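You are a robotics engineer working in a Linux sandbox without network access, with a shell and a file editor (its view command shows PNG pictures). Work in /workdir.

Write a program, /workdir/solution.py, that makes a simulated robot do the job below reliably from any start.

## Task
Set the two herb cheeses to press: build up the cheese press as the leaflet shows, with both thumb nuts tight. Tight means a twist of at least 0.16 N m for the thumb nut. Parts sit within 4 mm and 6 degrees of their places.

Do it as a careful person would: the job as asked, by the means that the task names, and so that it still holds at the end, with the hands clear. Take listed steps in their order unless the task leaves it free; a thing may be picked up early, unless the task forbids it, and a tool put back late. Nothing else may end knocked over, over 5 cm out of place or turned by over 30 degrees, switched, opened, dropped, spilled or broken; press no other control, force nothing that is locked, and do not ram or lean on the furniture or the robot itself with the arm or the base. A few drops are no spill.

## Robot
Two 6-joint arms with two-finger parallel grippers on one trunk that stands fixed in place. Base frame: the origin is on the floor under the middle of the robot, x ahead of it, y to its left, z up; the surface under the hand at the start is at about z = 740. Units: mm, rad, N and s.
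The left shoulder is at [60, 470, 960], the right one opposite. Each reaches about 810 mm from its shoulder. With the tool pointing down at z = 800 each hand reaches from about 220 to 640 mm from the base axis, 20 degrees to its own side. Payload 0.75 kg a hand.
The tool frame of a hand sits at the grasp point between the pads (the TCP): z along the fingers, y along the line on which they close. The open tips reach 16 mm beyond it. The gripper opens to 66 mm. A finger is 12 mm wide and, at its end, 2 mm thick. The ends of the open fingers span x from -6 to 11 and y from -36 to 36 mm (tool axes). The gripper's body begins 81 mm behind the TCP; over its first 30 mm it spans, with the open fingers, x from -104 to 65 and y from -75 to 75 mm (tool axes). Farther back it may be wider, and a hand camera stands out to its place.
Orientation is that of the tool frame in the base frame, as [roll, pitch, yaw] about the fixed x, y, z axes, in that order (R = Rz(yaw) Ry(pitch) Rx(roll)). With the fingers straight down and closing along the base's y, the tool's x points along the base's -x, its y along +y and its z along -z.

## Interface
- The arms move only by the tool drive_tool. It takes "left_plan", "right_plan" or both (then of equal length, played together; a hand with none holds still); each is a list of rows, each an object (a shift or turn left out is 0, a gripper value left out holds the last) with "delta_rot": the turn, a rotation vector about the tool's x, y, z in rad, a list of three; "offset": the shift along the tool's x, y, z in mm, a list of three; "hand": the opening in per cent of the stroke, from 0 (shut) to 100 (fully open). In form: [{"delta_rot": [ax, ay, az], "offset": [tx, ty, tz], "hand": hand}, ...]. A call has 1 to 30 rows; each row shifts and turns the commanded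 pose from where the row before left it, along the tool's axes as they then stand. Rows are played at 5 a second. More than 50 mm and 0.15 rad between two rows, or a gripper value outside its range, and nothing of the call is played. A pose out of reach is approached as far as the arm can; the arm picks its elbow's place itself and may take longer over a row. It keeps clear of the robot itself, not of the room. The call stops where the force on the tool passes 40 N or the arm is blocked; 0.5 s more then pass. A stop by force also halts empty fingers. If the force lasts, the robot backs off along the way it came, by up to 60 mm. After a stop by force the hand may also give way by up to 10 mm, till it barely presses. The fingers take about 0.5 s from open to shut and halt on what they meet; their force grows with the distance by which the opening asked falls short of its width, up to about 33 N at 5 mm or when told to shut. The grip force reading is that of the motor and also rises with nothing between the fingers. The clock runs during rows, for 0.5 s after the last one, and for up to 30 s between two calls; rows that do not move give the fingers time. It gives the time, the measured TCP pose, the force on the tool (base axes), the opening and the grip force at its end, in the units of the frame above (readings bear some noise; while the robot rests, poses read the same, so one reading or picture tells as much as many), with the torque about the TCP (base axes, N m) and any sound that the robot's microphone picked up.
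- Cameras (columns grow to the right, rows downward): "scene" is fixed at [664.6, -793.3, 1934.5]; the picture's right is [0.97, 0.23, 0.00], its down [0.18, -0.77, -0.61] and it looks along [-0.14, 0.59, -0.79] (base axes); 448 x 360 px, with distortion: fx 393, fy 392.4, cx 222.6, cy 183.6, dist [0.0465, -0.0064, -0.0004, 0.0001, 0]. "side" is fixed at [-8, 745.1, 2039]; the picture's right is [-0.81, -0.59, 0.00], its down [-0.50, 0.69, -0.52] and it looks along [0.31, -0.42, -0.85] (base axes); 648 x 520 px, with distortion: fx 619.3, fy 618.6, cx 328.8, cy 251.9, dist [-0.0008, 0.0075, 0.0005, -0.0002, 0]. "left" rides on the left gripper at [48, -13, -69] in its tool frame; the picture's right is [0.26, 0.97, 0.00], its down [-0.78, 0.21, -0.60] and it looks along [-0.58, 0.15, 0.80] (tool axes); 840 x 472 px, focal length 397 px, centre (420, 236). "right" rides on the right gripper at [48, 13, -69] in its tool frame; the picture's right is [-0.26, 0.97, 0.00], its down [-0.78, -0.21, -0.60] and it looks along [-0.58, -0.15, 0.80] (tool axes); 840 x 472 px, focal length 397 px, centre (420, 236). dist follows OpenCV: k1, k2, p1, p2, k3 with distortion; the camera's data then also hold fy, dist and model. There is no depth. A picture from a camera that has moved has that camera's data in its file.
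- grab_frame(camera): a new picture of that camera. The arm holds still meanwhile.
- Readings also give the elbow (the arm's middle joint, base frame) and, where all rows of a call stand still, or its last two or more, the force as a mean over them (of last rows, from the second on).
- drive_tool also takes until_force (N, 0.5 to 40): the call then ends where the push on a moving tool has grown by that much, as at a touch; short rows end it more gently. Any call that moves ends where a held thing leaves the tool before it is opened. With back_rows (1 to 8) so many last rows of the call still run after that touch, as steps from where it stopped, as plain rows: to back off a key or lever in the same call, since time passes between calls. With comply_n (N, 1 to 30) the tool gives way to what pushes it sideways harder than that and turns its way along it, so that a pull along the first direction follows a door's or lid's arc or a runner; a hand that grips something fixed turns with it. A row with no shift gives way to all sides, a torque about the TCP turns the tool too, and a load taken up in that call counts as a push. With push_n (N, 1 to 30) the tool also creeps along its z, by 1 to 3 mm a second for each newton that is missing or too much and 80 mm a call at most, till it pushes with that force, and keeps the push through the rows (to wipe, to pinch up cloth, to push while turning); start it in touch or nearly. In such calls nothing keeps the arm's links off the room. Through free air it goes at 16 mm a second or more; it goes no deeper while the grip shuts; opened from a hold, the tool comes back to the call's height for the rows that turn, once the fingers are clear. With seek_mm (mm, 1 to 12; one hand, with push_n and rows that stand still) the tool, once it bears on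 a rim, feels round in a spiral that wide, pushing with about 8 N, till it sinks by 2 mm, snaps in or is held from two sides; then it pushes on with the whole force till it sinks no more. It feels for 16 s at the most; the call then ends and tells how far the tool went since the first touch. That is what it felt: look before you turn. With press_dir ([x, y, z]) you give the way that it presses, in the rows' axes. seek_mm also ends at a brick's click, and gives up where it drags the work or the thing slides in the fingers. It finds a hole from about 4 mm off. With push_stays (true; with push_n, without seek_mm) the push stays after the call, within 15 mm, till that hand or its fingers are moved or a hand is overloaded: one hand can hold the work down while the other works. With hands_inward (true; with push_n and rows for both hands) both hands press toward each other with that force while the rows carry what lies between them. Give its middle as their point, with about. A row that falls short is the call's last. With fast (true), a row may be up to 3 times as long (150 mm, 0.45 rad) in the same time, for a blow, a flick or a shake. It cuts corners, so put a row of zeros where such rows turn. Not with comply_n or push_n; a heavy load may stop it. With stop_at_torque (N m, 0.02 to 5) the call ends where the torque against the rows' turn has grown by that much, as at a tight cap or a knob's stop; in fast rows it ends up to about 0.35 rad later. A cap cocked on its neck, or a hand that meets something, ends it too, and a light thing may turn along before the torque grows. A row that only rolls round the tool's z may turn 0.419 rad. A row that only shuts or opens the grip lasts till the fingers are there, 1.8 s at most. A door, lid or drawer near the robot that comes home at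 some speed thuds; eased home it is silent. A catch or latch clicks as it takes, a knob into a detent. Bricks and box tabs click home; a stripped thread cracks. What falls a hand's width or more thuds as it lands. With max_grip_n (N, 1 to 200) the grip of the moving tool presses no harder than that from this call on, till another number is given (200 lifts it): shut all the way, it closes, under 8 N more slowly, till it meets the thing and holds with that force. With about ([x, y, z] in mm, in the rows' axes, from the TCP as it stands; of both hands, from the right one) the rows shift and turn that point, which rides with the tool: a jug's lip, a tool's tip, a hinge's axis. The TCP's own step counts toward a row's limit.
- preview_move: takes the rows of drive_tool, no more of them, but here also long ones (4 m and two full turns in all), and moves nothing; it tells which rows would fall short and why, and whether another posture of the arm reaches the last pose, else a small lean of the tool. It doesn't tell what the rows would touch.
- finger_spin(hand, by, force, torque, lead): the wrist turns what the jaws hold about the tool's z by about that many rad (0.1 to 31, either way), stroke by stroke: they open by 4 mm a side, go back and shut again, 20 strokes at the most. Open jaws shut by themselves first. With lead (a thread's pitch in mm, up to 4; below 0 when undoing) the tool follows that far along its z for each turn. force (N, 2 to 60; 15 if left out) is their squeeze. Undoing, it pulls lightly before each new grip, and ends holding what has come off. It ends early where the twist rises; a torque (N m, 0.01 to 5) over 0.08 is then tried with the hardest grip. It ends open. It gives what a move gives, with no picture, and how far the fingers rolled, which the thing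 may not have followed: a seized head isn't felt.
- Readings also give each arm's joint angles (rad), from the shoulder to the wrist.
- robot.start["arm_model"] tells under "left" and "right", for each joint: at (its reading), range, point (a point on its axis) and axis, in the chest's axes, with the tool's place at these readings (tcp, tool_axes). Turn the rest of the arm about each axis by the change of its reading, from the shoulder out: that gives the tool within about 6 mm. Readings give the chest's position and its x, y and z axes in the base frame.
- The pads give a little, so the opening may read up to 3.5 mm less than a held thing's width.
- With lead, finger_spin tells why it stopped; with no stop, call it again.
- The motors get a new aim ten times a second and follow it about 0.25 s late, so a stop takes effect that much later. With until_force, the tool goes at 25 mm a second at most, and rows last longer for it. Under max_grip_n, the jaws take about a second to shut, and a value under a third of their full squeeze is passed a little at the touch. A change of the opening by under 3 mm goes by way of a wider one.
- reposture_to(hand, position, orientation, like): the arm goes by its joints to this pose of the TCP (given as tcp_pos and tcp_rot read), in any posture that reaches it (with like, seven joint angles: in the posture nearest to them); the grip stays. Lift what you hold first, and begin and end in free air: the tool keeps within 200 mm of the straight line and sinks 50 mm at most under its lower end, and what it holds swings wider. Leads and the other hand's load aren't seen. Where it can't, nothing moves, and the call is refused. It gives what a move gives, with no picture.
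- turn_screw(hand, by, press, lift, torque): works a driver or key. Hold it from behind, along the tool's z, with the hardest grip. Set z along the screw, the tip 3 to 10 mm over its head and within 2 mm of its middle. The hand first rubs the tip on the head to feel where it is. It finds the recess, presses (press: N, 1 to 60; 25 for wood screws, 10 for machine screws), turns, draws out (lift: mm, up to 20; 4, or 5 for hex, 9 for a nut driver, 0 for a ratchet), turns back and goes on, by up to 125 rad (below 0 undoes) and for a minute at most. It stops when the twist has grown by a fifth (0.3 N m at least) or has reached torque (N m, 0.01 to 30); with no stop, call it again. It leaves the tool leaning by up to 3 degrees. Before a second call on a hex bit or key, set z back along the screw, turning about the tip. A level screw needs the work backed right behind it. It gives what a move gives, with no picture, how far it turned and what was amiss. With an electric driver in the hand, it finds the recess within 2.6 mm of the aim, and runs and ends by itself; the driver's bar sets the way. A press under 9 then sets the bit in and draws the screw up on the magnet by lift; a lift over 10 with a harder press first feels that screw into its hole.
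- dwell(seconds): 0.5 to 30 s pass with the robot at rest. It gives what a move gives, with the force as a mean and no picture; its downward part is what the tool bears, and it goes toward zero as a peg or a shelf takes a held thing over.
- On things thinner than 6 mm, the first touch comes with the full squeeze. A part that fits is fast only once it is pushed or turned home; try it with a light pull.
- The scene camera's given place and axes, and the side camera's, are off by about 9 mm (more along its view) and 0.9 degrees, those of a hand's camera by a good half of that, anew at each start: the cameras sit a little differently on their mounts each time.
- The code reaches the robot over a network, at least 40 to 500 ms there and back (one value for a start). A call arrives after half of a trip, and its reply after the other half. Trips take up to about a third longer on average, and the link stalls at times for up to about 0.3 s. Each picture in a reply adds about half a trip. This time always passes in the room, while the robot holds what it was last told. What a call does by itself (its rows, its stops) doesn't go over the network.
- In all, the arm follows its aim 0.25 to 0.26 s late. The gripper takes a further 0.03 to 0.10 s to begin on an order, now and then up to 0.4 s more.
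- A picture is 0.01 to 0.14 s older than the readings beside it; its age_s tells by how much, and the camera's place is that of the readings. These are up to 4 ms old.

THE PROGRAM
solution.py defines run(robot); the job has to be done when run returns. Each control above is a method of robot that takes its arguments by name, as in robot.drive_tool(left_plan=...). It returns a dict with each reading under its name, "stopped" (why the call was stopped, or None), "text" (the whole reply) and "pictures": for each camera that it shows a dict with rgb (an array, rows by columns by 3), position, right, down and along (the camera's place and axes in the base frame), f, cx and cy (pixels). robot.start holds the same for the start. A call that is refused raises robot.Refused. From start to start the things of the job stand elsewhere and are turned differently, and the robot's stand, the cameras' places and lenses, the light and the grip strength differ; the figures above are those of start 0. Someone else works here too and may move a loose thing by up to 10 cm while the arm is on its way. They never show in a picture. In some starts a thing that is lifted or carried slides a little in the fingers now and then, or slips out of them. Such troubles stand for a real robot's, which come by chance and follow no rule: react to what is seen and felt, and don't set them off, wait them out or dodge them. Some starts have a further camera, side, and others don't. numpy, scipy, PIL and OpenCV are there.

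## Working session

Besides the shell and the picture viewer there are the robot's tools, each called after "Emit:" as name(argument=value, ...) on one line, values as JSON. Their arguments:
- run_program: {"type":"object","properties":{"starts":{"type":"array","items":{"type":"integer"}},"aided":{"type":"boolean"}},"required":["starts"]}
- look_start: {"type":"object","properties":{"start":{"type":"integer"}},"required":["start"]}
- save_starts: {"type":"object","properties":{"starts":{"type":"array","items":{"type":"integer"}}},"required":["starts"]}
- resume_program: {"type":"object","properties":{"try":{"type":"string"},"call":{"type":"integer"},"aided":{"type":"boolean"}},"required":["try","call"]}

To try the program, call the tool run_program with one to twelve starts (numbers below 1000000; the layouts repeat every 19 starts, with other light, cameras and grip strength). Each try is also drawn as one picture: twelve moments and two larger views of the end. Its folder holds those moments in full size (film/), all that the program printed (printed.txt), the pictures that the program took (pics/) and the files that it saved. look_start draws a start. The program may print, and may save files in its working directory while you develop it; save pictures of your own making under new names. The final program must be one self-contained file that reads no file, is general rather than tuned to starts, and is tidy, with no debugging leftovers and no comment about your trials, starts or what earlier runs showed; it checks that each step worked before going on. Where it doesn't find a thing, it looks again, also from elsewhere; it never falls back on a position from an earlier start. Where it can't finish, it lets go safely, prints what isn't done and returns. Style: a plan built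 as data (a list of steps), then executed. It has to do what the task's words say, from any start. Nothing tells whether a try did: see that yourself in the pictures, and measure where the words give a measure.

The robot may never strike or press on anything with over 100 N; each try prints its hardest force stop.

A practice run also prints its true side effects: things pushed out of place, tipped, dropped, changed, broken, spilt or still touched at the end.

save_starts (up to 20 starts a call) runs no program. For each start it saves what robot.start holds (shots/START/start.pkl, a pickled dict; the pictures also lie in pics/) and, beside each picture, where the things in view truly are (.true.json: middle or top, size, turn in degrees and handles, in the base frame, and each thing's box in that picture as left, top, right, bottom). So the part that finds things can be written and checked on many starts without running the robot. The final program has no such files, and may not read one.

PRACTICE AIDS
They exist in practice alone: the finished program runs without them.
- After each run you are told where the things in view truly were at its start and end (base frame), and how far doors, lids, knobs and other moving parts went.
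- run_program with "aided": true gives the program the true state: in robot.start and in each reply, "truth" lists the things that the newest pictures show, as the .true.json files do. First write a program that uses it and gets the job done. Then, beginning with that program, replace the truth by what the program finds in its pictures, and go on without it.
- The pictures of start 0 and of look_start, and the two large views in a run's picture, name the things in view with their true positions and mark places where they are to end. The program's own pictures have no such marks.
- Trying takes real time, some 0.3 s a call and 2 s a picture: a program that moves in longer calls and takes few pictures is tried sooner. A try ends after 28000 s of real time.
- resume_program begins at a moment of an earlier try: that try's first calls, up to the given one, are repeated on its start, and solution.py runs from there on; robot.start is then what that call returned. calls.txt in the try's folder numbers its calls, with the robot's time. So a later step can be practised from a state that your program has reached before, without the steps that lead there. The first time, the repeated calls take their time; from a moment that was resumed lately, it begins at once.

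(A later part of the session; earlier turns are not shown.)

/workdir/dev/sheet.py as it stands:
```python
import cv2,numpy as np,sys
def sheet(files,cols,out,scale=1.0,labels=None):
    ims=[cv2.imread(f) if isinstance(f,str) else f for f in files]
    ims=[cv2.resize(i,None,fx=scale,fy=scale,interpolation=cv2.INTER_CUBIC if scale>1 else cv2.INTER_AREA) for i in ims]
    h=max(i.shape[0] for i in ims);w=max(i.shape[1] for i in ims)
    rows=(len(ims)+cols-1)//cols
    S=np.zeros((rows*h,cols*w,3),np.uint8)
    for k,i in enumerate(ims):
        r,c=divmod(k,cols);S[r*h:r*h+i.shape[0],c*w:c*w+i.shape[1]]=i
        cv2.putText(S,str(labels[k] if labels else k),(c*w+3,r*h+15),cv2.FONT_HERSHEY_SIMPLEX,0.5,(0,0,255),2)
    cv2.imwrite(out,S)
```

```bash
cd /workdir; ls -R runs/003_start0; cat runs/003_start0/calls.txt; grep -v -e left_ -e chest runs/003_start0/printed.txt | cut -c1-200
```

```text
runs/003_start0:
calls.txt
film
film.png
pics
printed.txt
solution.py

runs/003_start0/film:
00_0s.png
01_0s.png
02_0s.png
03_5s.png
04_5s.png
05_5s.png
06_5s.png
07_5s.png
08_5s.png
09_8s.png
10_8s.png
11_8s.png

runs/003_start0/pics:
000_left.json
000_left.png
000_right.json
000_right.png
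000_scene.json
000_scene.png
000_side.json
000_side.png
007_right.json
007_right.png
1 1.9 s drive_tool
2 2.8 s drive_tool
3 3.7 s drive_tool
4 5.4 s drive_tool
5 6.8 s drive_tool
6 7.0 s grab_frame
7 7.2 s preview_move
8 8.4 s dwell
0.7696290016174316 t: 1.9
right_tcp_pos: [542.6, -104.3, 1000.1]
right_tcp_rot: [3.138, 0.265, -2.957]
right_ft_force: [-1.8, -0.8, -1.0]
right_ft_torque: [0.04, 0.01, 0.02]
right_opening: 66.2
right_grasp_force: 0.0
right_joint angles: [0.689, 0.956, 0.0, 0.244, -0.124, 1.705, 0.471]
right_elbow: [277.9, -292.0, 1082.2]
right hand out of reach, approached as far as the arm can: row 6 (row 6: the arm is stretched; short by 16.0 mm and 0.035 rad)
right joints allow a turn about the tool's z of: [2.443, -3.491]
0.4112269878387451 t: 2.8
right_tcp_pos: [564.4, -107.2, 989.2]
right_tcp_rot: [3.131, 0.316, -2.957]
right_ft_force: [-0.9, -2.1, -0.1]
right_ft_torque: [0.06, 0.03, -0.01]
right_opening: 66.2
right_grasp_force: 0.1
right_joint angles: [0.667, 0.986, 0.0, 0.234, -0.134, 1.635, 0.45]
right_elbow: [283.1, -297.0, 1074.5]
right hand out of reach, approached as far as the arm can: row 1 (row 1: the arm is stretched; short by 6.0 mm and 0.0 rad)
right joints allow a turn about the tool's z of: [2.618, -3.491]
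0.338886022567749 t: 3.7
right_tcp_pos: [564.4, -107.5, 986.0]
right_tcp_rot: [3.134, 0.311, -2.955]
right_ft_force: [-1.0, -1.4, 0.8]
right_ft_torque: [0.08, 0.0, -0.03]
right_opening: 66.2
right_grasp_force: 0.1
right_joint angles: [0.667, 0.993, 0.0, 0.232, -0.134, 1.637, 0.45]
right_elbow: [282.4, -294.0, 1074.6]
right hand out of reach, approached as far as the arm can: row 1 (row 1: the arm is stretched; short by 35.0 mm and 0.0 rad)
right joints allow a turn about the tool's z of: [2.618, -3.491]
0.5682587623596191 t: 5.4
right_tcp_pos: [557.4, -247.8, 930.4]
right_tcp_rot: [3.136, 0.299, -2.961]
right_ft_force: [3.7, 2.2, -0.1]
right_ft_torque: [-0.03, 0.01, -0.07]
right_opening: 66.2
right_grasp_force: 0.1
right_joint angles: [0.447, 0.503, 0.0, 1.314, -0.084, 1.037, 0.295]
right_elbow: [237.4, -382.4, 1190.3]
right joints allow a turn about the tool's z of: [2.618, -3.316]
0.9257307052612305 t: 6.8
right_tcp_pos: [555.3, -108.2, 935.0]
right_tcp_rot: [3.136, 0.309, -2.95]
right_ft_force: [-5.1, -3.2, -1.3]
right_ft_torque: [-0.03, -0.02, 0.02]
right_opening: 66.2
right_grasp_force: 0.2
right_joint angles: [0.675, 0.812, 0.0, 0.754, -0.143, 1.302, 0.501]
right_elbow: [262.8, -310.2, 1122.7]
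right joints allow a turn about the tool's z of: [2.443, -3.491]
0.707794189453125 taken ['stopped', 'text', 'taken', 'truth', 'pictures'] ['right']
0.1882011890411377 right hand would fall short: row 1 (row 1: the arm is stretched; short by 477.0 mm and 0.0 rad; no clear posture reaches the last pose from here) ['stopped', 'text', 'right hand wou
0.42379283905029297 t: 8.4
right_tcp_pos: [555.9, -108.1, 935.1]
right_tcp_rot: [3.138, 0.311, -2.95]
right_ft_force: [-4.5, -3.5, -1.9]
right_mean force: [-5.52, -4.43, -0.93]
right_ft_torque: [0.05, -0.03, 0.06]
right_opening: 66.2
right_grasp_force: 0.1
right_joint angles: [0.675, 0.815, 0.0, 0.745, -0.143, 1.306, 0.501]
right_elbow: [262.8, -310.2, 1122.7]
```

View /workdir/runs/003_start0/film.png

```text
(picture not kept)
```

```bash
cd /workdir; cat > dev/kin0.py <<'E'
import pickle,numpy as np
np.set_printoptions(precision=3,suppress=True,linewidth=160)
from scipy.spatial.transform import Rotation as Rot
for s in (0,5,8):
  d=pickle.load(open(f'/workdir/shots/{s}/start.pkl','rb'))
  for h in ('left','right'):
    m=d['arm_model'][h]
    P=np.array(m['point']);A=np.array(m['axis']);q=np.array(m['at'])
    tcp=np.array(m['tcp']);T=np.array(m['tool_axes']).T
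    for i in range(6,-1,-1):
        if i==2: continue
        R=Rot.from_rotvec(-A[i]/np.linalg.norm(A[i])*q[i]).as_matrix()
        P[i+1:]=(P[i+1:]-P[i])@R.T+P[i];A[i+1:]=A[i+1:]@R.T;tcp=R@(tcp-P[i])+P[i];T=R@T
    print(s,h);print(np.c_[P,A]);print(tcp,T.ravel())
E
python3 dev/kin0.py
```

```text
0 left
[[ 60.    470.    -48.      0.      0.     -1.   ]
 [ 60.    470.      0.     -0.      1.      0.   ]
 [ 60.    470.      0.      0.      0.      0.   ]
 [119.527 470.009 299.96   -0.      1.      0.   ]
 [119.444 469.976 500.      0.     -0.     -1.   ]
 [119.448 470.053 599.955  -0.      1.     -0.   ]
 [119.421 470.048 704.781   0.     -0.     -1.   ]]
[119.325 470.017 799.703] [ 1.     0.001 -0.001 -0.001  1.     0.     0.001 -0.     1.   ]
0 right
[[  60.    -470.     -48.1      0.       0.       1.   ]
 [  60.    -470.      -0.       0.       1.       0.   ]
 [  60.    -470.      -0.       0.       0.       0.   ]
 [ 119.581 -469.996  299.972    0.       1.      -0.   ]
 [ 119.585 -470.015  499.942    0.       0.       1.   ]
 [ 119.537 -469.954  599.918    0.       1.      -0.   ]
 [ 119.533 -469.942  704.647    0.      -0.       1.   ]]
[ 119.415 -469.98   799.672] [ 1.    -0.001 -0.001  0.001  1.    -0.     0.001  0.     1.   ]
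5 left
[[ 60.    470.    -48.1     0.      0.     -1.   ]
 [ 60.    470.      0.      0.      1.      0.   ]
 [ 60.    470.      0.      0.      0.      0.   ]
 [119.507 469.983 299.986   0.      1.      0.   ]
 [119.519 469.992 500.011   0.     -0.     -1.   ]
 [119.473 469.985 599.955   0.      1.     -0.   ]
 [119.451 469.999 704.682   0.      0.     -1.   ]]
[119.364 469.965 799.704] [ 1.     0.001 -0.001 -0.001  1.    -0.     0.001 -0.     1.   ]
5 right
[[  60.    -470.     -48.       0.       0.       1.   ]
 [  60.    -470.       0.      -0.       1.       0.   ]
 [  60.    -470.       0.       0.       0.       0.   ]
 [ 119.573 -470.046  299.997   -0.       1.      -0.   ]
 [ 119.606 -470.001  499.989   -0.      -0.       1.   ]
 [ 119.623 -469.978  599.985   -0.       1.       0.   ]
 [ 119.629 -470.017  704.711    0.      -0.       1.   ]]
[ 119.509 -470.063  799.632] [ 1.    -0.001 -0.001  0.001  1.    -0.     0.001  0.     1.   ]
8 left
[[ 60.    470.    -48.1     0.      0.     -1.   ]
 [ 60.    470.      0.      0.      1.      0.   ]
 [ 60.    470.      0.      0.      0.      0.   ]
 [119.555 469.974 299.953   0.      1.     -0.   ]
 [119.558 470.02  499.979  -0.      0.     -1.   ]
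 [119.578 469.957 599.946   0.      1.      0.   ]
 [119.562 470.011 704.685  -0.      0.     -1.   ]]
[119.428 469.97  799.618] [ 1.     0.001 -0.001 -0.001  1.    -0.     0.001 -0.     1.   ]
8 right
[[  60.    -470.     -48.       0.       0.       1.   ]
 [  60.    -470.       0.       0.       1.       0.   ]
 [  60.    -470.       0.       0.       0.       0.   ]
 [ 119.526 -470.015  299.948    0.       1.       0.   ]
 [ 119.498 -469.967  499.991    0.       0.       1.   ]
 [ 119.537 -470.027  599.961    0.       1.       0.   ]
 [ 119.545 -469.954  704.683    0.       0.       1.   ]]
[ 119.456 -470.005  799.703] [ 1.    -0.001 -0.001  0.001  1.    -0.     0.001  0.     1.   ]
```

```bash
cd /workdir; cat > dev/lib0.py <<'E'
import numpy as np, time, pickle, os
from scipy.spatial.transform import Rotation as Rot
np.set_printoptions(precision=2,suppress=True,linewidth=170)
def rv(v): return Rot.from_rotvec(v).as_matrix()
def Rz(a): return rv([0,0,a])
def Ry(a): return rv([0,a,0])
def Rx(a): return rv([a,0,0])
SH={'left':np.array([60,470,960.]),'right':np.array([60,-470,960.])}
SG={'left':-1,'right':1}
D=np.diag([-1.,1,-1])
def fk(h,q):
    s=SG[h]
    R=Rz(s*q[0])@Ry(q[1]);p=SH[h]+R@[59.55,0,300]
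    R=R@Ry(q[3]);p=p+R@[0,0,300]
    R=R@Rz(s*q[4])@Ry(q[5])@Rz(s*q[6])
    return p+R@[0,0,199.7],R
def ik(h,p,R):
    s=SG[h];w=p-R[:,2]*199.7-SH[h]
    a=np.arctan2(w[1],w[0]);r=np.hypot(w[0],w[1]);d=np.linalg.norm(w)
    L1=np.hypot(59.55,300);o=np.arctan2(59.55,300)
    c=(d*d-L1*L1-9e4)/(2*L1*300)
    if abs(c)>1: return None
    e=np.arccos(c)
    q1=np.arctan2(r,w[2])-np.arctan2(300*np.sin(e),L1+300*np.cos(e))-o
    q3=e+o
    M=(Rz(a)@Ry(q1+q3)).T@R
    q5=np.arccos(np.clip(M[2,2],-1,1));q4=np.arctan2(M[1,2],M[0,2]);q6=np.arctan2(M[2,1],-M[2,0])
    return np.array([s*a,q1,0,q3,s*q4,q5,s*q6])
def pose(r,h):
    return np.array(r[h+'_tcp_pos'],float), Rot.from_euler('xyz',r[h+'_tcp_rot']).as_matrix()
def rows(p0,R0,p1,R1,step=40,ang=0.12):
    w=Rot.from_matrix(R0.T@R1).as_rotvec()
    n=int(max(1,np.ceil(np.linalg.norm(p1-p0)/step),np.ceil(np.linalg.norm(w)/ang)))
    out=[];R=R0
    for i in range(n):
        out.append(dict(offset=(R.T@(p1-p0)/n).tolist(),delta_rot=(w/n).tolist()))
        R=R@rv(w/n)
    return out
def tool(yaw,pitch=0.):
    "yaw: heading of the camera's view; pitch>0: fingers lean along the heading"
    return Rz(yaw)@Ry(-pitch)@D
class Bot:
    def __init__(s,robot):
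        s.robot=robot;s.r=robot.start;s.log=[]
        s.cmd={h:pose(s.r,h) for h in SH}
    def go(s,h,p,R,hand=None,step=40,ang=0.12,rest=0,**kw):
        p=np.array(p,float)
        if ik(h,p,R) is None: print('UNREACHABLE',h,p);return None
        L=rows(*s.cmd[h],p,R,step,ang)+[{} for _ in range(rest)]
        if hand is not None: L[0]['hand']=hand
        while L:
            s.r=s.robot.drive_tool(**{h+'_plan':L[:30]},**kw);L=L[30:]
            if s.r['stopped']: print('STOP',s.r['stopped']);break
        s.cmd[h]=(p,R)
        s.extra()
        return s.r
    def extra(s):
        for l in s.r['text'].split('\n'):
            k=l.split(':')[0]
            if not(k=='t' or k.startswith(('left_','right_','chest')) or 'joints allow' in k): print('   >>',l)
    def err(s,h):
        p,R=pose(s.r,h);return p-s.cmd[h][0],np.degrees(Rot.from_matrix(R@s.cmd[h][1].T).as_rotvec())
    def grab(s,c,tag=''):
        g=s.robot.grab_frame(camera=c)
        s.log.append(dict(cam=c,tag=tag,pic=g['pictures'][c],truth=g.get('truth'),r={k:v for k,v in s.r.items() if k not in('pictures','truth','text')},cmd=dict(s.cmd)))
        return g
    def save(s,n='log.pkl'): pickle.dump(s.log,open(n,'wb'))
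E
cat > solution.py <<'E'
import sys,os
sys.path.insert(0,'/workdir/dev')
from lib0 import *
def run(robot):
    print(os.getcwd())
    b=Bot(robot)
    h='right'
    for p,yaw,pit in [((560,-170,980),0.2,0.6),((660,-170,960),0.1,0.8),((680,-170,890),0.1,0.7),((680,-170,830),0.1,0.7),((680,-80,830),0.1,0.7),((680,-80,900),0.1,0.8),((690,-90,960),0.1,0.9),((660,-30,900),0.5,0.8),((660,-30,830),0.5,0.7),((560,-170,980),0.2,0.6),((400,-300,1000),0,0)]:
        if b.go(h,p,tool(yaw,pit)) is None: continue
        print(p,b.err(h),b.r[h+'_joint angles'],ik(h,*pose(b.r,h)),b.r[h+'_ft_force'])
        b.grab(h)
    for i in range(4):
        b.r=robot.drive_tool(right_plan=[{}]);print(b.r['t'],b.err(h))
    for i in range(12):
        b.go(h,b.cmd[h][0]+[1,0,0],b.cmd[h][1]);print(b.r['t'],b.err(h),pose(b.r,h)[0],b.r[h+'_ft_force'])
    for i in range(12):
        b.go(h,b.cmd[h][0]+[-1,0,0],b.cmd[h][1]);print(b.r['t'],b.err(h),pose(b.r,h)[0],b.r[h+'_ft_force'])
    for i in range(12):
        b.go(h,b.cmd[h][0]+[0,1,0],b.cmd[h][1]);print(b.r['t'],b.err(h),pose(b.r,h)[0],b.r[h+'_ft_force'])
    for i in range(12):
        b.go(h,b.cmd[h][0]+[0,0,1],b.cmd[h][1]);print(b.r['t'],b.err(h),pose(b.r,h)[0],b.r[h+'_ft_force'])
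    for i in range(12):
        b.go(h,b.cmd[h][0]+[0,0,-1],b.cmd[h][1]);print(b.r['t'],b.err(h),pose(b.r,h)[0],b.r[h+'_ft_force'])
    b.save()
E
```

```text
(no output)
```

Emit:
run_program(starts=[0], aided=true)

```text
start 0: the program ran to its end; ended at 66 s after 76 calls; force stops 0; side effects: none; picture: runs/004_start0/film.png
truly, at the start (base frame, mm): cheese press base middle [462.0, 111.0, 830.0], turned -88.0 degrees; whey tray middle [377.0, 380.0, 751.0], turned 116.0 degrees; draining grid middle [556.0, 411.0, 757.0], turned -84.0 degrees; pressing bar middle [660.0, -122.0, 748.0], turned -93.0 degrees; cheese mould middle [711.0, 325.0, 770.0], turned -90.0 degrees; herb cheese middle [627.0, 200.0, 763.0], turned -71.0 degrees; wooden follower middle [449.0, -313.0, 760.0], turned -93.0 degrees; press spring middle [671.0, -397.0, 758.0], turned -148.0 degrees; cheese mould middle [417.0, 582.0, 770.0], turned 97.0 degrees; herb cheese middle [559.0, -118.0, 763.0], turned 107.0 degrees; wooden follower middle [599.0, 77.0, 760.0], turned 92.0 degrees; press spring middle [615.0, -278.0, 758.0], turned 55.0 degrees; brass washer middle [693.0, -294.0, 743.0], turned -138.0 degrees; thumb nut middle [599.0, 10.0, 749.0], turned -102.0 degrees; thumb nut middle [285.0, -253.0, 749.0], turned 118.0 degrees; cheese slate middle [450.0, -140.0, 744.0], turned -90.0 degrees
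truly, at the end (base frame, mm): cheese press base middle [462.0, 111.0, 830.0], turned -88.0 degrees; whey tray middle [377.0, 380.0, 751.0], turned 116.0 degrees; draining grid middle [556.0, 411.0, 757.0], turned -84.0 degrees; pressing bar middle [660.0, -122.0, 748.0], turned -93.0 degrees; cheese mould middle [711.0, 325.0, 770.0], turned -90.0 degrees; herb cheese middle [627.0, 200.0, 763.0], turned -71.0 degrees; wooden follower middle [449.0, -313.0, 760.0], turned -93.0 degrees; press spring middle [671.0, -397.0, 758.0], turned -148.0 degrees; cheese mould middle [417.0, 582.0, 770.0], turned 97.0 degrees; herb cheese middle [559.0, -118.0, 763.0], turned 107.0 degrees; wooden follower middle [599.0, 77.0, 760.0], turned 92.0 degrees; press spring middle [615.0, -278.0, 758.0], turned 55.0 degrees; brass washer middle [693.0, -294.0, 743.0], turned -138.0 degrees; thumb nut middle [599.0, 10.0, 749.0], turned -102.0 degrees; thumb nut middle [285.0, -253.0, 749.0], turned 118.0 degrees; cheese slate middle [450.0, -140.0, 744.0], turned -90.0 degrees
3, -2.8, -1.1]
46.0 (array([-1.3, -3.4, -0.9]), array([ 0.26,  0.17, -0.03])) [ 398.7 -291.4 1000.1] [-1.8, -2.5, -1.3]
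46.8 (array([-1.8, -2.5, -2. ]), array([ 0.26,  0.17, -0.03])) [ 398.2 -290.5 1000. ] [-1.9, -0.4, -0.8]
47.7 (array([-2. , -2.6, -2.8]), array([ 0.21,  0.29, -0.03])) [ 398.  -290.6 1000.2] [-1.5, -1.8, -1.7]
48.5 (array([-2. , -2.6, -2.8]), array([ 0.21,  0.29, -0.03])) [ 398.  -290.6 1001.2] [-1.9, -1.4, -0.5]
49.4 (array([-1.6, -2.4, -2.9]), array([ 0.21,  0.29, -0.03])) [ 398.4 -290.4 1002.1] [-2.3, -1.2, -0.5]
50.3 (array([-1.6, -2.2, -2.4]), array([ 0.21,  0.29, -0.03])) [ 398.4 -290.2 1003.6] [-2.9, -1.9, -1.6]
51.1 (array([-1.3, -2. , -2. ]), array([ 0.21,  0.29, -0.03])) [ 398.7 -290.  1005. ] [-2.2, -1.4, -0.9]
52.0 (array([-1.7, -2.2, -2.8]), array([ 0.09,  0.4 , -0.03])) [ 398.3 -290.2 1005.2] [-1.9, -0.8, -1.5]
52.9 (array([-1.4, -2.1, -2.9]), array([ 0.09,  0.4 , -0.03])) [ 398.6 -290.1 1006.1] [-2.5, -1.5, -1.5]
53.7 (array([-1.2, -1.9, -2.4]), array([ 0.21,  0.4 , -0.03])) [ 398.8 -289.9 1007.6] [-2.2, -0.6, -0.9]
54.6 (array([-1.2, -1.9, -3.2]), array([ 0.21,  0.4 , -0.03])) [ 398.8 -289.9 1007.8] [-2.8, -0.7, -0.7]
55.5 (array([-1.6, -2. , -3.9]), array([ 0.09,  0.52, -0.03])) [ 398.4 -290.  1008.1] [-0.9, -1.0, -0.7]
56.3 (array([-1.6, -2. , -2.8]), array([ 0.09,  0.52, -0.03])) [ 398.4 -290.  1008.2] [-0.2, 0.5, -0.2]
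57.2 (array([-0.6, -1.4, -1.7]), array([ 0.21,  0.17, -0.02])) [ 399.4 -289.4 1008.3] [-0.1, 0.2, 0.8]
58.0 (array([-0.6, -1.3, -0.7]), array([ 0.21,  0.17, -0.02])) [ 399.4 -289.3 1008.3] [-0.1, -0.7, 0.0]
58.9 (array([-0.1, -1. ,  0.3]), array([ 0.32,  0.11, -0.02])) [ 399.9 -289.  1008.3] [0.7, 0.1, 0.3]
59.8 (array([ 0.2, -0.8,  1. ]), array([ 0.38, -0.  , -0.02])) [ 400.2 -288.8 1008. ] [0.4, 0.4, 0.1]
60.6 (array([ 0.7, -0.5,  2.1]), array([ 0.49, -0.17, -0.03])) [ 400.7 -288.5 1008.1] [1.4, 0.0, 1.0]
61.5 (array([ 1.2, -0.2,  2.9]), array([ 0.61, -0.4 ,  0.04])) [ 401.2 -288.2 1007.9] [0.9, 0.3, 1.2]
62.4 (array([ 0.9, -0.4,  3. ]), array([ 0.49, -0.29, -0.02])) [ 400.9 -288.4 1007. ] [1.7, 1.2, 1.8]
63.2 (array([ 1.1, -0.2,  2.4]), array([ 0.61, -0.4 , -0.02])) [ 401.1 -288.2 1005.4] [1.4, 1.0, 1.6]
64.1 (array([ 1.1, -0.2,  3.1]), array([ 0.61, -0.4 , -0.02])) [ 401.1 -288.2 1005.1] [0.8, 0.7, 0.6]
65.0 (array([1.5, 0.1, 4. ]), array([ 0.61, -0.52, -0.02])) [ 401.5 -287.9 1005. ] [-0.2, -0.8, 1.7]
65.8 (array([1. , 0. , 3.7]), array([ 0.61, -0.52, -0.02])) [ 401.  -288.  1003.7] [0.3, 0.7, 1.4]
```

```bash
cd /workdir; head -56 runs/004_start0/printed.txt | sed 's/array//g'; ls runs/004_start0; cd dev; python3 -c "
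from sheet import *
import glob
F=sorted(glob.glob('../runs/004_start0/pics/*_right.png'))[1:]
sheet([cv2.imread(f)[::-1,::-1].copy() for f in F[:9]],3,'../view/a.png',0.75)"
```

```text
/workdir/runs/004_start0
(560, -170, 980) (([-4.6,  0.5,  0. ]), ([ 0.01,  0.82, -0.19])) [0.623, 0.445, 0.0, 1.323, -0.305, 0.852, 0.567] [ 0.62  0.44  0.    1.32 -0.31  0.85  0.57] [-2.2, -0.8, -0.7]
(660, -170, 960) (([-3.5, -0.3, -1.1]), ([-0.16,  0.91,  0.43])) [0.559, 0.716, 0.0, 1.012, -0.475, 0.742, 0.691] [ 0.56  0.71  0.    1.01 -0.48  0.74  0.69] [-4.4, -2.2, 0.0]
(680, -170, 890) (([-1.5,  1.5,  1. ]), ([ 0.15,  0.53, -0.03])) [0.531, 0.916, 0.0, 0.822, -0.379, 0.794, 0.613] [ 0.53  0.92  0.    0.82 -0.38  0.79  0.61] [-5.8, -3.2, 0.2]
(680, -170, 830) (([2. , 2.9, 6.5]), ([ 0.29,  0.03, -0.01])) [0.531, 0.998, 0.0, 0.852, -0.431, 0.684, 0.682] [ 0.53  1.    0.    0.85 -0.43  0.68  0.69] [1.6, 1.4, 0.9]
UNREACHABLE right [680. -80. 830.]
UNREACHABLE right [680. -80. 900.]
UNREACHABLE right [690. -90. 960.]
UNREACHABLE right [660. -30. 900.]
UNREACHABLE right [660. -30. 830.]
(560, -170, 980) (([ 2.1,  1. , -7. ]), ([-0.04,  0.58, -0.66])) [0.618, 0.469, 0.0, 1.309, -0.314, 0.841, 0.576] [ 0.62  0.47  0.    1.31 -0.32  0.84  0.58] [4.3, 2.9, 0.3]
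(400, -300, 1000) (([ 1.9,  2.1, -1.2]), ([ 0.21, -0.17,  0.03])) [0.466, 0.093, 0.0, 1.662, 0.002, 1.384, 0.464] [0.47 0.09 0.   1.66 0.   1.38 0.46] [2.3, 1.4, 0.4]
11.4 (([ 0.1,  1.9, -1.4]), ([ 0.21,  0.17, -0.03]))
12.3 (([ 0. ,  1.8, -1.4]), ([ 0.21,  0.17, -0.03]))
13.1 (([ 0. ,  1.8, -1.4]), ([ 0.21,  0.17, -0.03]))
14.0 (([-0.1,  1.7, -1.4]), ([ 0.21,  0.17, -0.03]))
14.9 (([-1.1,  1.6, -1.4]), ([ 0.21,  0.17, -0.03])) [ 399.9 -298.4  998.6] [1.5, 0.3, -0.2]
15.7 (([-2.2,  1.6, -1.4]), ([ 0.21,  0.17, -0.03])) [ 399.8 -298.4  998.6] [0.4, 0.6, -0.3]
16.6 (([-3.4,  1.4, -1.3]), ([0.21, 0.29, 0.09])) [ 399.6 -298.6  998.7] [-1.3, -0.6, -0.4]
17.4 (([-4.3,  1.4, -1.1]), ([0.21, 0.29, 0.09])) [ 399.7 -298.6  998.9] [-1.9, -0.3, -1.2]
18.3 (([-5.1,  1.4, -1. ]), ([0.21, 0.17, 0.09])) [ 399.9 -298.6  999. ] [-3.0, -0.7, -1.5]
19.2 (([-4.9,  1.4, -0.4]), ([0.32, 0.11, 0.09])) [ 401.1 -298.6  999.6] [-3.1, -0.1, -0.7]
20.1 (([-4.7,  1.5,  0.1]), ([0.32, 0.11, 0.09])) [ 402.3 -298.5 1000.1] [-2.6, -1.1, -1.2]
20.9 (([-4.6,  1. , -0.4]), ([0.32, 0.17, 0.09])) [ 403.4 -299.   999.6] [-4.0, -1.7, -1.6]
21.8 (([-4.9,  1.2, -0.8]), ([0.21, 0.17, 0.09])) [ 404.1 -298.8  999.2] [-2.4, -1.8, 0.2]
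22.6 (([-4.5,  0.4, -0.6]), ([0.32, 0.17, 0.09])) [ 405.5 -299.6  999.4] [-3.3, -0.4, -1.2]
23.5 (([-4.4,  1.1, -1.2]), ([0.26, 0.17, 0.21])) [ 406.6 -298.9  998.8] [-3.0, -0.7, -1.9]
24.4 (([-4.2,  1.6, -0.9]), ([0.26, 0.06, 0.21])) [ 407.8 -298.4  999.1] [-3.7, -1.0, -1.1]
25.2 (([-3. ,  1.6, -0.7]), ([0.26, 0.06, 0.09])) [ 408.  -298.4  999.3] [-3.7, -0.7, -1.6]
26.1 (([-1.8,  1.3, -0.7]), ([0.26, 0.06, 0.09])) [ 408.2 -298.7  999.3] [-1.0, -0.5, 0.2]
27.0 (([-0.7,  1.2, -0.7]), ([0.26, 0.06, 0.09])) [ 408.3 -298.8  999.3] [0.3, 1.1, 0.2]
27.8 (([ 0.2,  1.2, -0.7]), ([0.26, 0.06, 0.09])) [ 408.2 -298.8  999.3] [1.6, 1.1, 1.0]
28.7 (([ 1. ,  1.1, -0.9]), ([0.26, 0.17, 0.09])) [ 408.  -298.9  999.1] [2.2, 1.2, 0.4]
29.6 (([ 1.7,  1.1, -1.1]), ([0.26, 0.17, 0.09])) [ 407.7 -298.9  998.9] [3.3, 1.7, 0.9]
30.4 (([ 1.4,  0.4, -3.4]), ([0.21, 0.4 , 0.09])) [ 406.4 -299.6  996.6] [3.4, 1.2, -0.1]
31.3 (([ 1.7, -0.2, -3.3]), ([0.21, 0.4 , 0.09])) [ 405.7 -300.2  996.7] [2.8, 2.3, 0.5]
32.1 (([ 2.1, -0.2, -3.4]), ([0.21, 0.4 , 0.03])) [ 405.1 -300.2  996.6] [3.4, 1.2, 0.9]
33.0 (([ 2.3, -0.5, -3.6]), ([0.21, 0.4 , 0.03])) [ 404.3 -300.5  996.4] [3.5, 0.6, 0.7]
33.9 (([ 2.6, -1.1, -3.4]), ([0.21, 0.4 , 0.03])) [ 403.6 -301.1  996.6] [4.0, 1.3, 0.7]
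34.7 (([ 2.5, -1.4, -3.6]), ([ 0.21,  0.4 , -0.09])) [ 402.5 -301.4  996.4] [3.6, 1.9, 0.0]
35.6 (([ 1.9, -1.5, -4. ]), ([ 0.21,  0.4 , -0.09])) [ 401.9 -300.5  996. ] [2.1, 1.2, 0.5]
36.5 (([ 1.6, -2.1, -4. ]), ([ 0.21,  0.4 , -0.09])) [ 401.6 -300.1  996. ] [2.9, 0.9, -0.3]
37.3 (([ 0.7, -1.7, -4. ]), ([ 0.21,  0.4 , -0.09])) [ 400.7 -298.7  996. ] [1.6, 0.5, -0.1]
38.2 (([ 0.3, -1.8, -3.9]), ([ 0.21,  0.4 , -0.09])) [ 400.3 -297.8  996.1] [0.9, 0.6, -0.5]
39.1 (([ 0.3, -2.7, -3.8]), ([ 0.21,  0.4 , -0.09])) [ 400.3 -297.7  996.2] [0.2, 0.3, -1.6]
39.9 (([-0.7, -3. , -3.7]), ([ 0.09,  0.52, -0.09])) [ 399.3 -297.   996.3] [-1.1, -0.6, -0.8]
40.8 (([-0.9, -3.3, -3.6]), ([ 0.09,  0.52, -0.09])) [ 399.1 -296.3  996.4] [0.3, -1.4, -1.0]
41.6 (([-1. , -3.9, -3.3]), ([ 0.09,  0.52, -0.09])) [ 399.  -295.9  996.7] [-1.2, -1.4, -1.2]
42.5 (([-1.5, -2.9, -2.8]), ([ 0.21,  0.4 , -0.09])) [ 398.5 -293.9  997.2] [-1.5, -1.4, -0.1]
43.4 (([-1.4, -3.8, -2.6]), ([ 0.21,  0.4 , -0.09])) [ 398.6 -293.8  997.4] [-1.9, -1.5, -1.3]
44.2 (([-1.5, -2.9, -1. ]), ([ 0.21,  0.29, -0.03])) [ 398.5 -291.9  999. ] [-2.7, -1.0, -1.9]
45.1 (([-1.6, -3.4, -0.7]), ([ 0.26,  0.17, -0.03])) [ 398.4 -291.4  999.3] [-3.3, -2.8, -1.1]
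46.0 (([-1.3, -3.4, -0.9]), ([ 0.26,  0.17, -0.03])) [ 398.7 -291.4 1000.1] [-1.8, -2.5, -1.3]
46.8 (([-1.8, -2.5, -2. ]), ([ 0.26,  0.17, -0.03])) [ 398.2 -290.5 1000. ] [-1.9, -0.4, -0.8]
47.7 (([-2. , -2.6, -2.8]), ([ 0.21,  0.29, -0.03])) [ 398.  -290.6 1000.2] [-1.5, -1.8, -1.7]
48.5 (([-2. , -2.6, -2.8]), ([ 0.21,  0.29, -0.03])) [ 398.  -290.6 1001.2] [-1.9, -1.4, -0.5]
calls.txt
film
film.png
log.pkl
pics
printed.txt
solution.py
```

View /workdir/view/a.png

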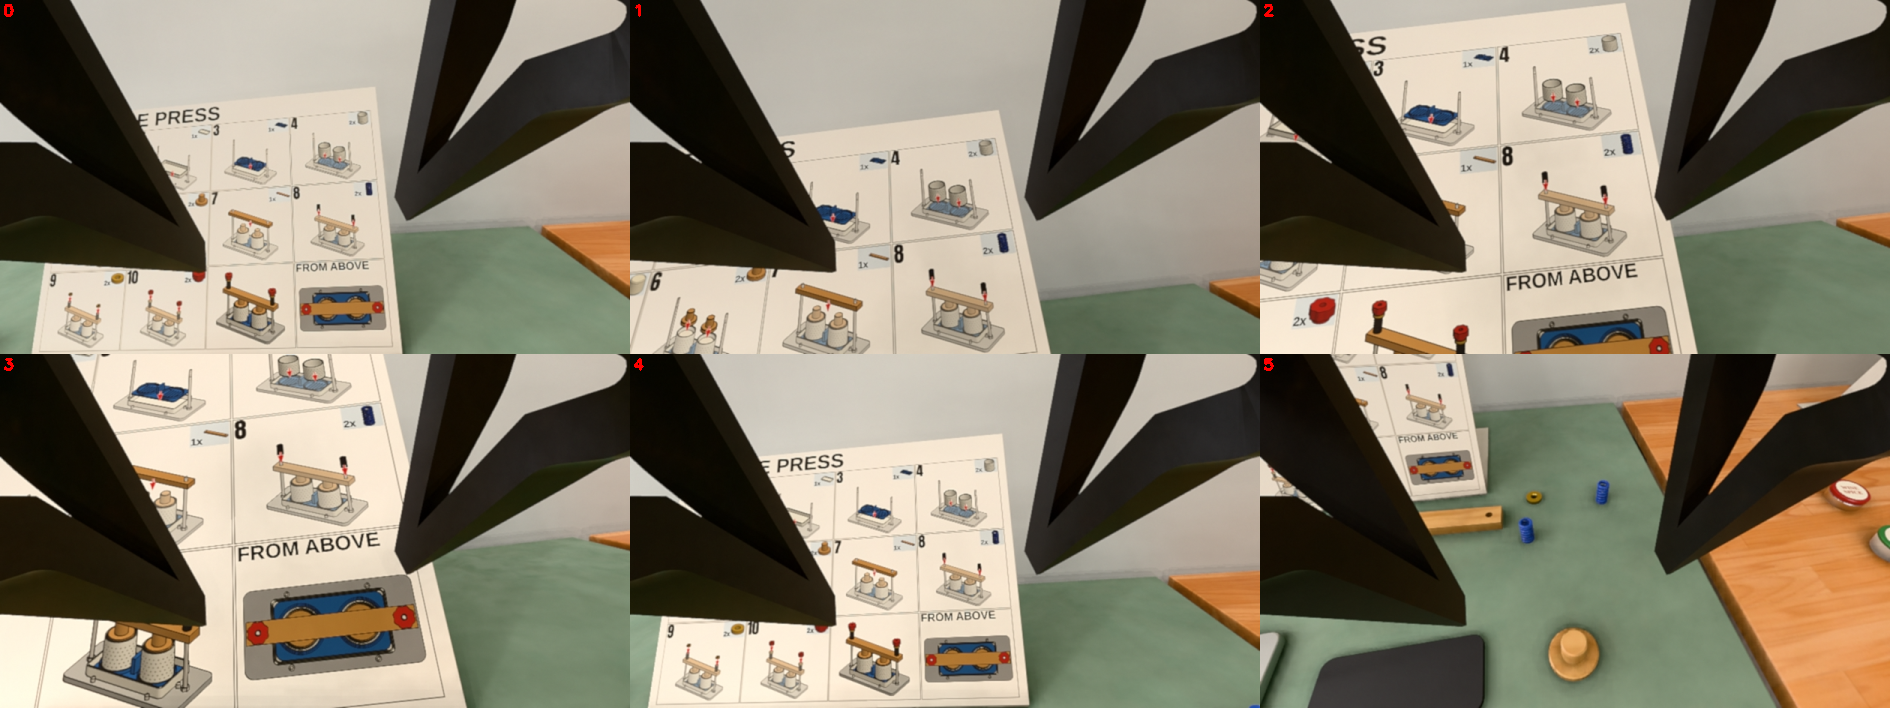

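```bash
cd /workdir; cat >> dev/lib0.py <<'E'
CAMP={'left':np.array([48,-13,-69.]),'right':np.array([48,13,-69.])}
def look(h,target,dist,yaw,pitch,ang=0.3):
    "tool pose that sees target at dist, ang rad off the tool z in the xz plane"
    R=tool(yaw,pitch)
    d=np.array([-np.sin(ang),-np.sign(CAMP[h][1])*0.27*np.sin(ang),np.cos(ang)]);d/=np.linalg.norm(d)
    return np.array(target,float)-R@(CAMP[h]+d*dist),R
def az(h,p): return np.arctan2(p[1]-SH[h][1],p[0]-SH[h][0])
E
cat > solution.py <<'E'
import sys,os
sys.path.insert(0,'/workdir/dev')
from lib0 import *
def run(robot):
    b=Bot(robot)
    def view(h,tag,t,dist,dyaw,pit,ang=0.33):
        p,R=look(h,t,dist,az(h,t)+dyaw,pit,ang)
        p0,R0=b.cmd[h]
        z=max(p0[2],p[2],970 if tag!=view.last else 0)
        view.last=tag
        if ik(h,p,R) is None: print('no',tag);return
        if z>p0[2]: b.go(h,[p0[0],p0[1],z],R0)
        b.go(h,[p[0],p[1],z],R)
        if z>p[2]: b.go(h,p,R)
        b.grab(h,tag)
    view.last=''
    h='left'
    b.go(h,[300,400,1000],tool(0))
    for tag,t,d in [('tray',(377,380,750),260),('grid',(556,411,755),220),('mould',(417,582,780),170)]:
        for dy,pit in [(0,-0.3),(0,0.3),(0.9,0.0),(0,0.7)]:
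            view(h,tag,t,d,dy,pit)
    for dy,pit,d in [(0,-0.3,350),(0,0.0,350),(0,0.4,350),(0.8,0,350)]:
        view(h,'base',(462,111,750),d,dy,pit,0.4)
    for dy,pit,d in [(0,-0.3,130),(0,0.3,130),(0,0.8,130),]:
        view(h,'rod',(458,216,915),d,dy,pit,0.4)
    b.go(h,[250,400,1000],tool(0))
    h='right'
    for tag,t,d in [('follower',(449,-313,760),150),('nut',(285,-253,750),130),('washer',(288,-54,743),120),('spring',(615,-278,760),140),('cheese',(559,-118,760),170),('bar',(655,-225,750),170)]:
        for dy,pit in [(0,-0.3),(0,0.2),(0,0.6)]:
            view(h,tag,t,d,dy,pit)
    b.save()
    print([l['tag'] for l in b.log])
E
```

```text
(no output)
```

Emit:
run_program(starts=[0], aided=true)

```text
start 0: the program ran to its end; ended at 116 s after 104 calls; force stops 0; side effects: none; picture: runs/005_start0/film.png
truly, at the start (base frame, mm): cheese press base middle [462.0, 111.0, 830.0], turned -88.0 degrees; whey tray middle [377.0, 380.0, 751.0], turned 116.0 degrees; draining grid middle [556.0, 411.0, 757.0], turned -84.0 degrees; pressing bar middle [660.0, -122.0, 748.0], turned -93.0 degrees; cheese mould middle [711.0, 325.0, 770.0], turned -90.0 degrees; herb cheese middle [627.0, 200.0, 763.0], turned -71.0 degrees; wooden follower middle [449.0, -313.0, 760.0], turned -93.0 degrees; press spring middle [671.0, -397.0, 758.0], turned -148.0 degrees; cheese mould middle [417.0, 582.0, 770.0], turned 97.0 degrees; herb cheese middle [559.0, -118.0, 763.0], turned 107.0 degrees; wooden follower middle [599.0, 77.0, 760.0], turned 92.0 degrees; press spring middle [615.0, -278.0, 758.0], turned 55.0 degrees; brass washer middle [693.0, -294.0, 743.0], turned -138.0 degrees; thumb nut middle [599.0, 10.0, 749.0],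 turned -102.0 degrees; thumb nut middle [285.0, -253.0, 749.0], turned 118.0 degrees; cheese slate middle [450.0, -140.0, 744.0], turned -90.0 degrees
truly, at the end (base frame, mm): cheese press base middle [462.0, 111.0, 830.0], turned -88.0 degrees; whey tray middle [377.0, 380.0, 751.0], turned 116.0 degrees; draining grid middle [556.0, 411.0, 757.0], turned -84.0 degrees; pressing bar middle [660.0, -122.0, 748.0], turned -93.0 degrees; cheese mould middle [711.0, 325.0, 770.0], turned -90.0 degrees; herb cheese middle [627.0, 200.0, 763.0], turned -71.0 degrees; wooden follower middle [449.0, -313.0, 760.0], turned -93.0 degrees; press spring middle [671.0, -397.0, 758.0], turned -148.0 degrees; brass washer middle [288.0, -54.0, 743.0], turned -68.0 degrees; cheese mould middle [417.0, 582.0, 770.0], turned 97.0 degrees; herb cheese middle [559.0, -118.0, 763.0], turned 107.0 degrees; wooden follower middle [599.0, 77.0, 760.0], turned 92.0 degrees; press spring middle [615.0, -278.0, 758.0], turned 55.0 degrees; brass washer middle [693.0, -294.0, 743.0], turned -138.0 degrees; thumb nut middle [599.0, 10.0, 749.0], turned -102.0 degrees; thumb nut middle [285.0, -253.0, 749.0], turned 118.0 degrees
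   >> left hand out of reach, approached as far as the arm can: row 2 (row 2: the arm would meet the robot's body; short by 29.0 mm and 0.0 rad)
UNREACHABLE left [574.03 402.64 970.  ]
no base
   >> left hand out of reach, approached as far as the arm can: row 6 (row 6: joint 5 at its end (1 is at the shoulder); short by 6.0 mm and 0.017 rad)
no spring
no cheese
no bar
['tray', 'tray', 'tray', 'tray', 'grid', 'grid', 'grid', 'grid', 'mould', 'mould', 'mould', 'mould', 'base', 'base', 'base', 'rod', 'rod', 'rod', 'follower', 'follower', 'follower', 'nut', 'nut', 'nut', 'washer', 'washer', 'washer', 'spring', 'spring', 'cheese', 'cheese', 'bar', 'bar']
```

```bash
cd /workdir/dev; python3 -c "
from sheet import *
import pickle
L=pickle.load(open('../runs/005_start0/log.pkl','rb'))
I=[l['pic']['rgb'][::-1,::-1,::-1].copy() for l in L]
sheet(I[:12],3,'../view/a.png',0.75,range(12))
sheet(I[12:18],2,'../view/b.png',1,range(12,18))
sheet([i[150:,180:660] for i in I[18:]],4,'../view/c.png',1,range(18,40))
"
```

```text
(no output)
```

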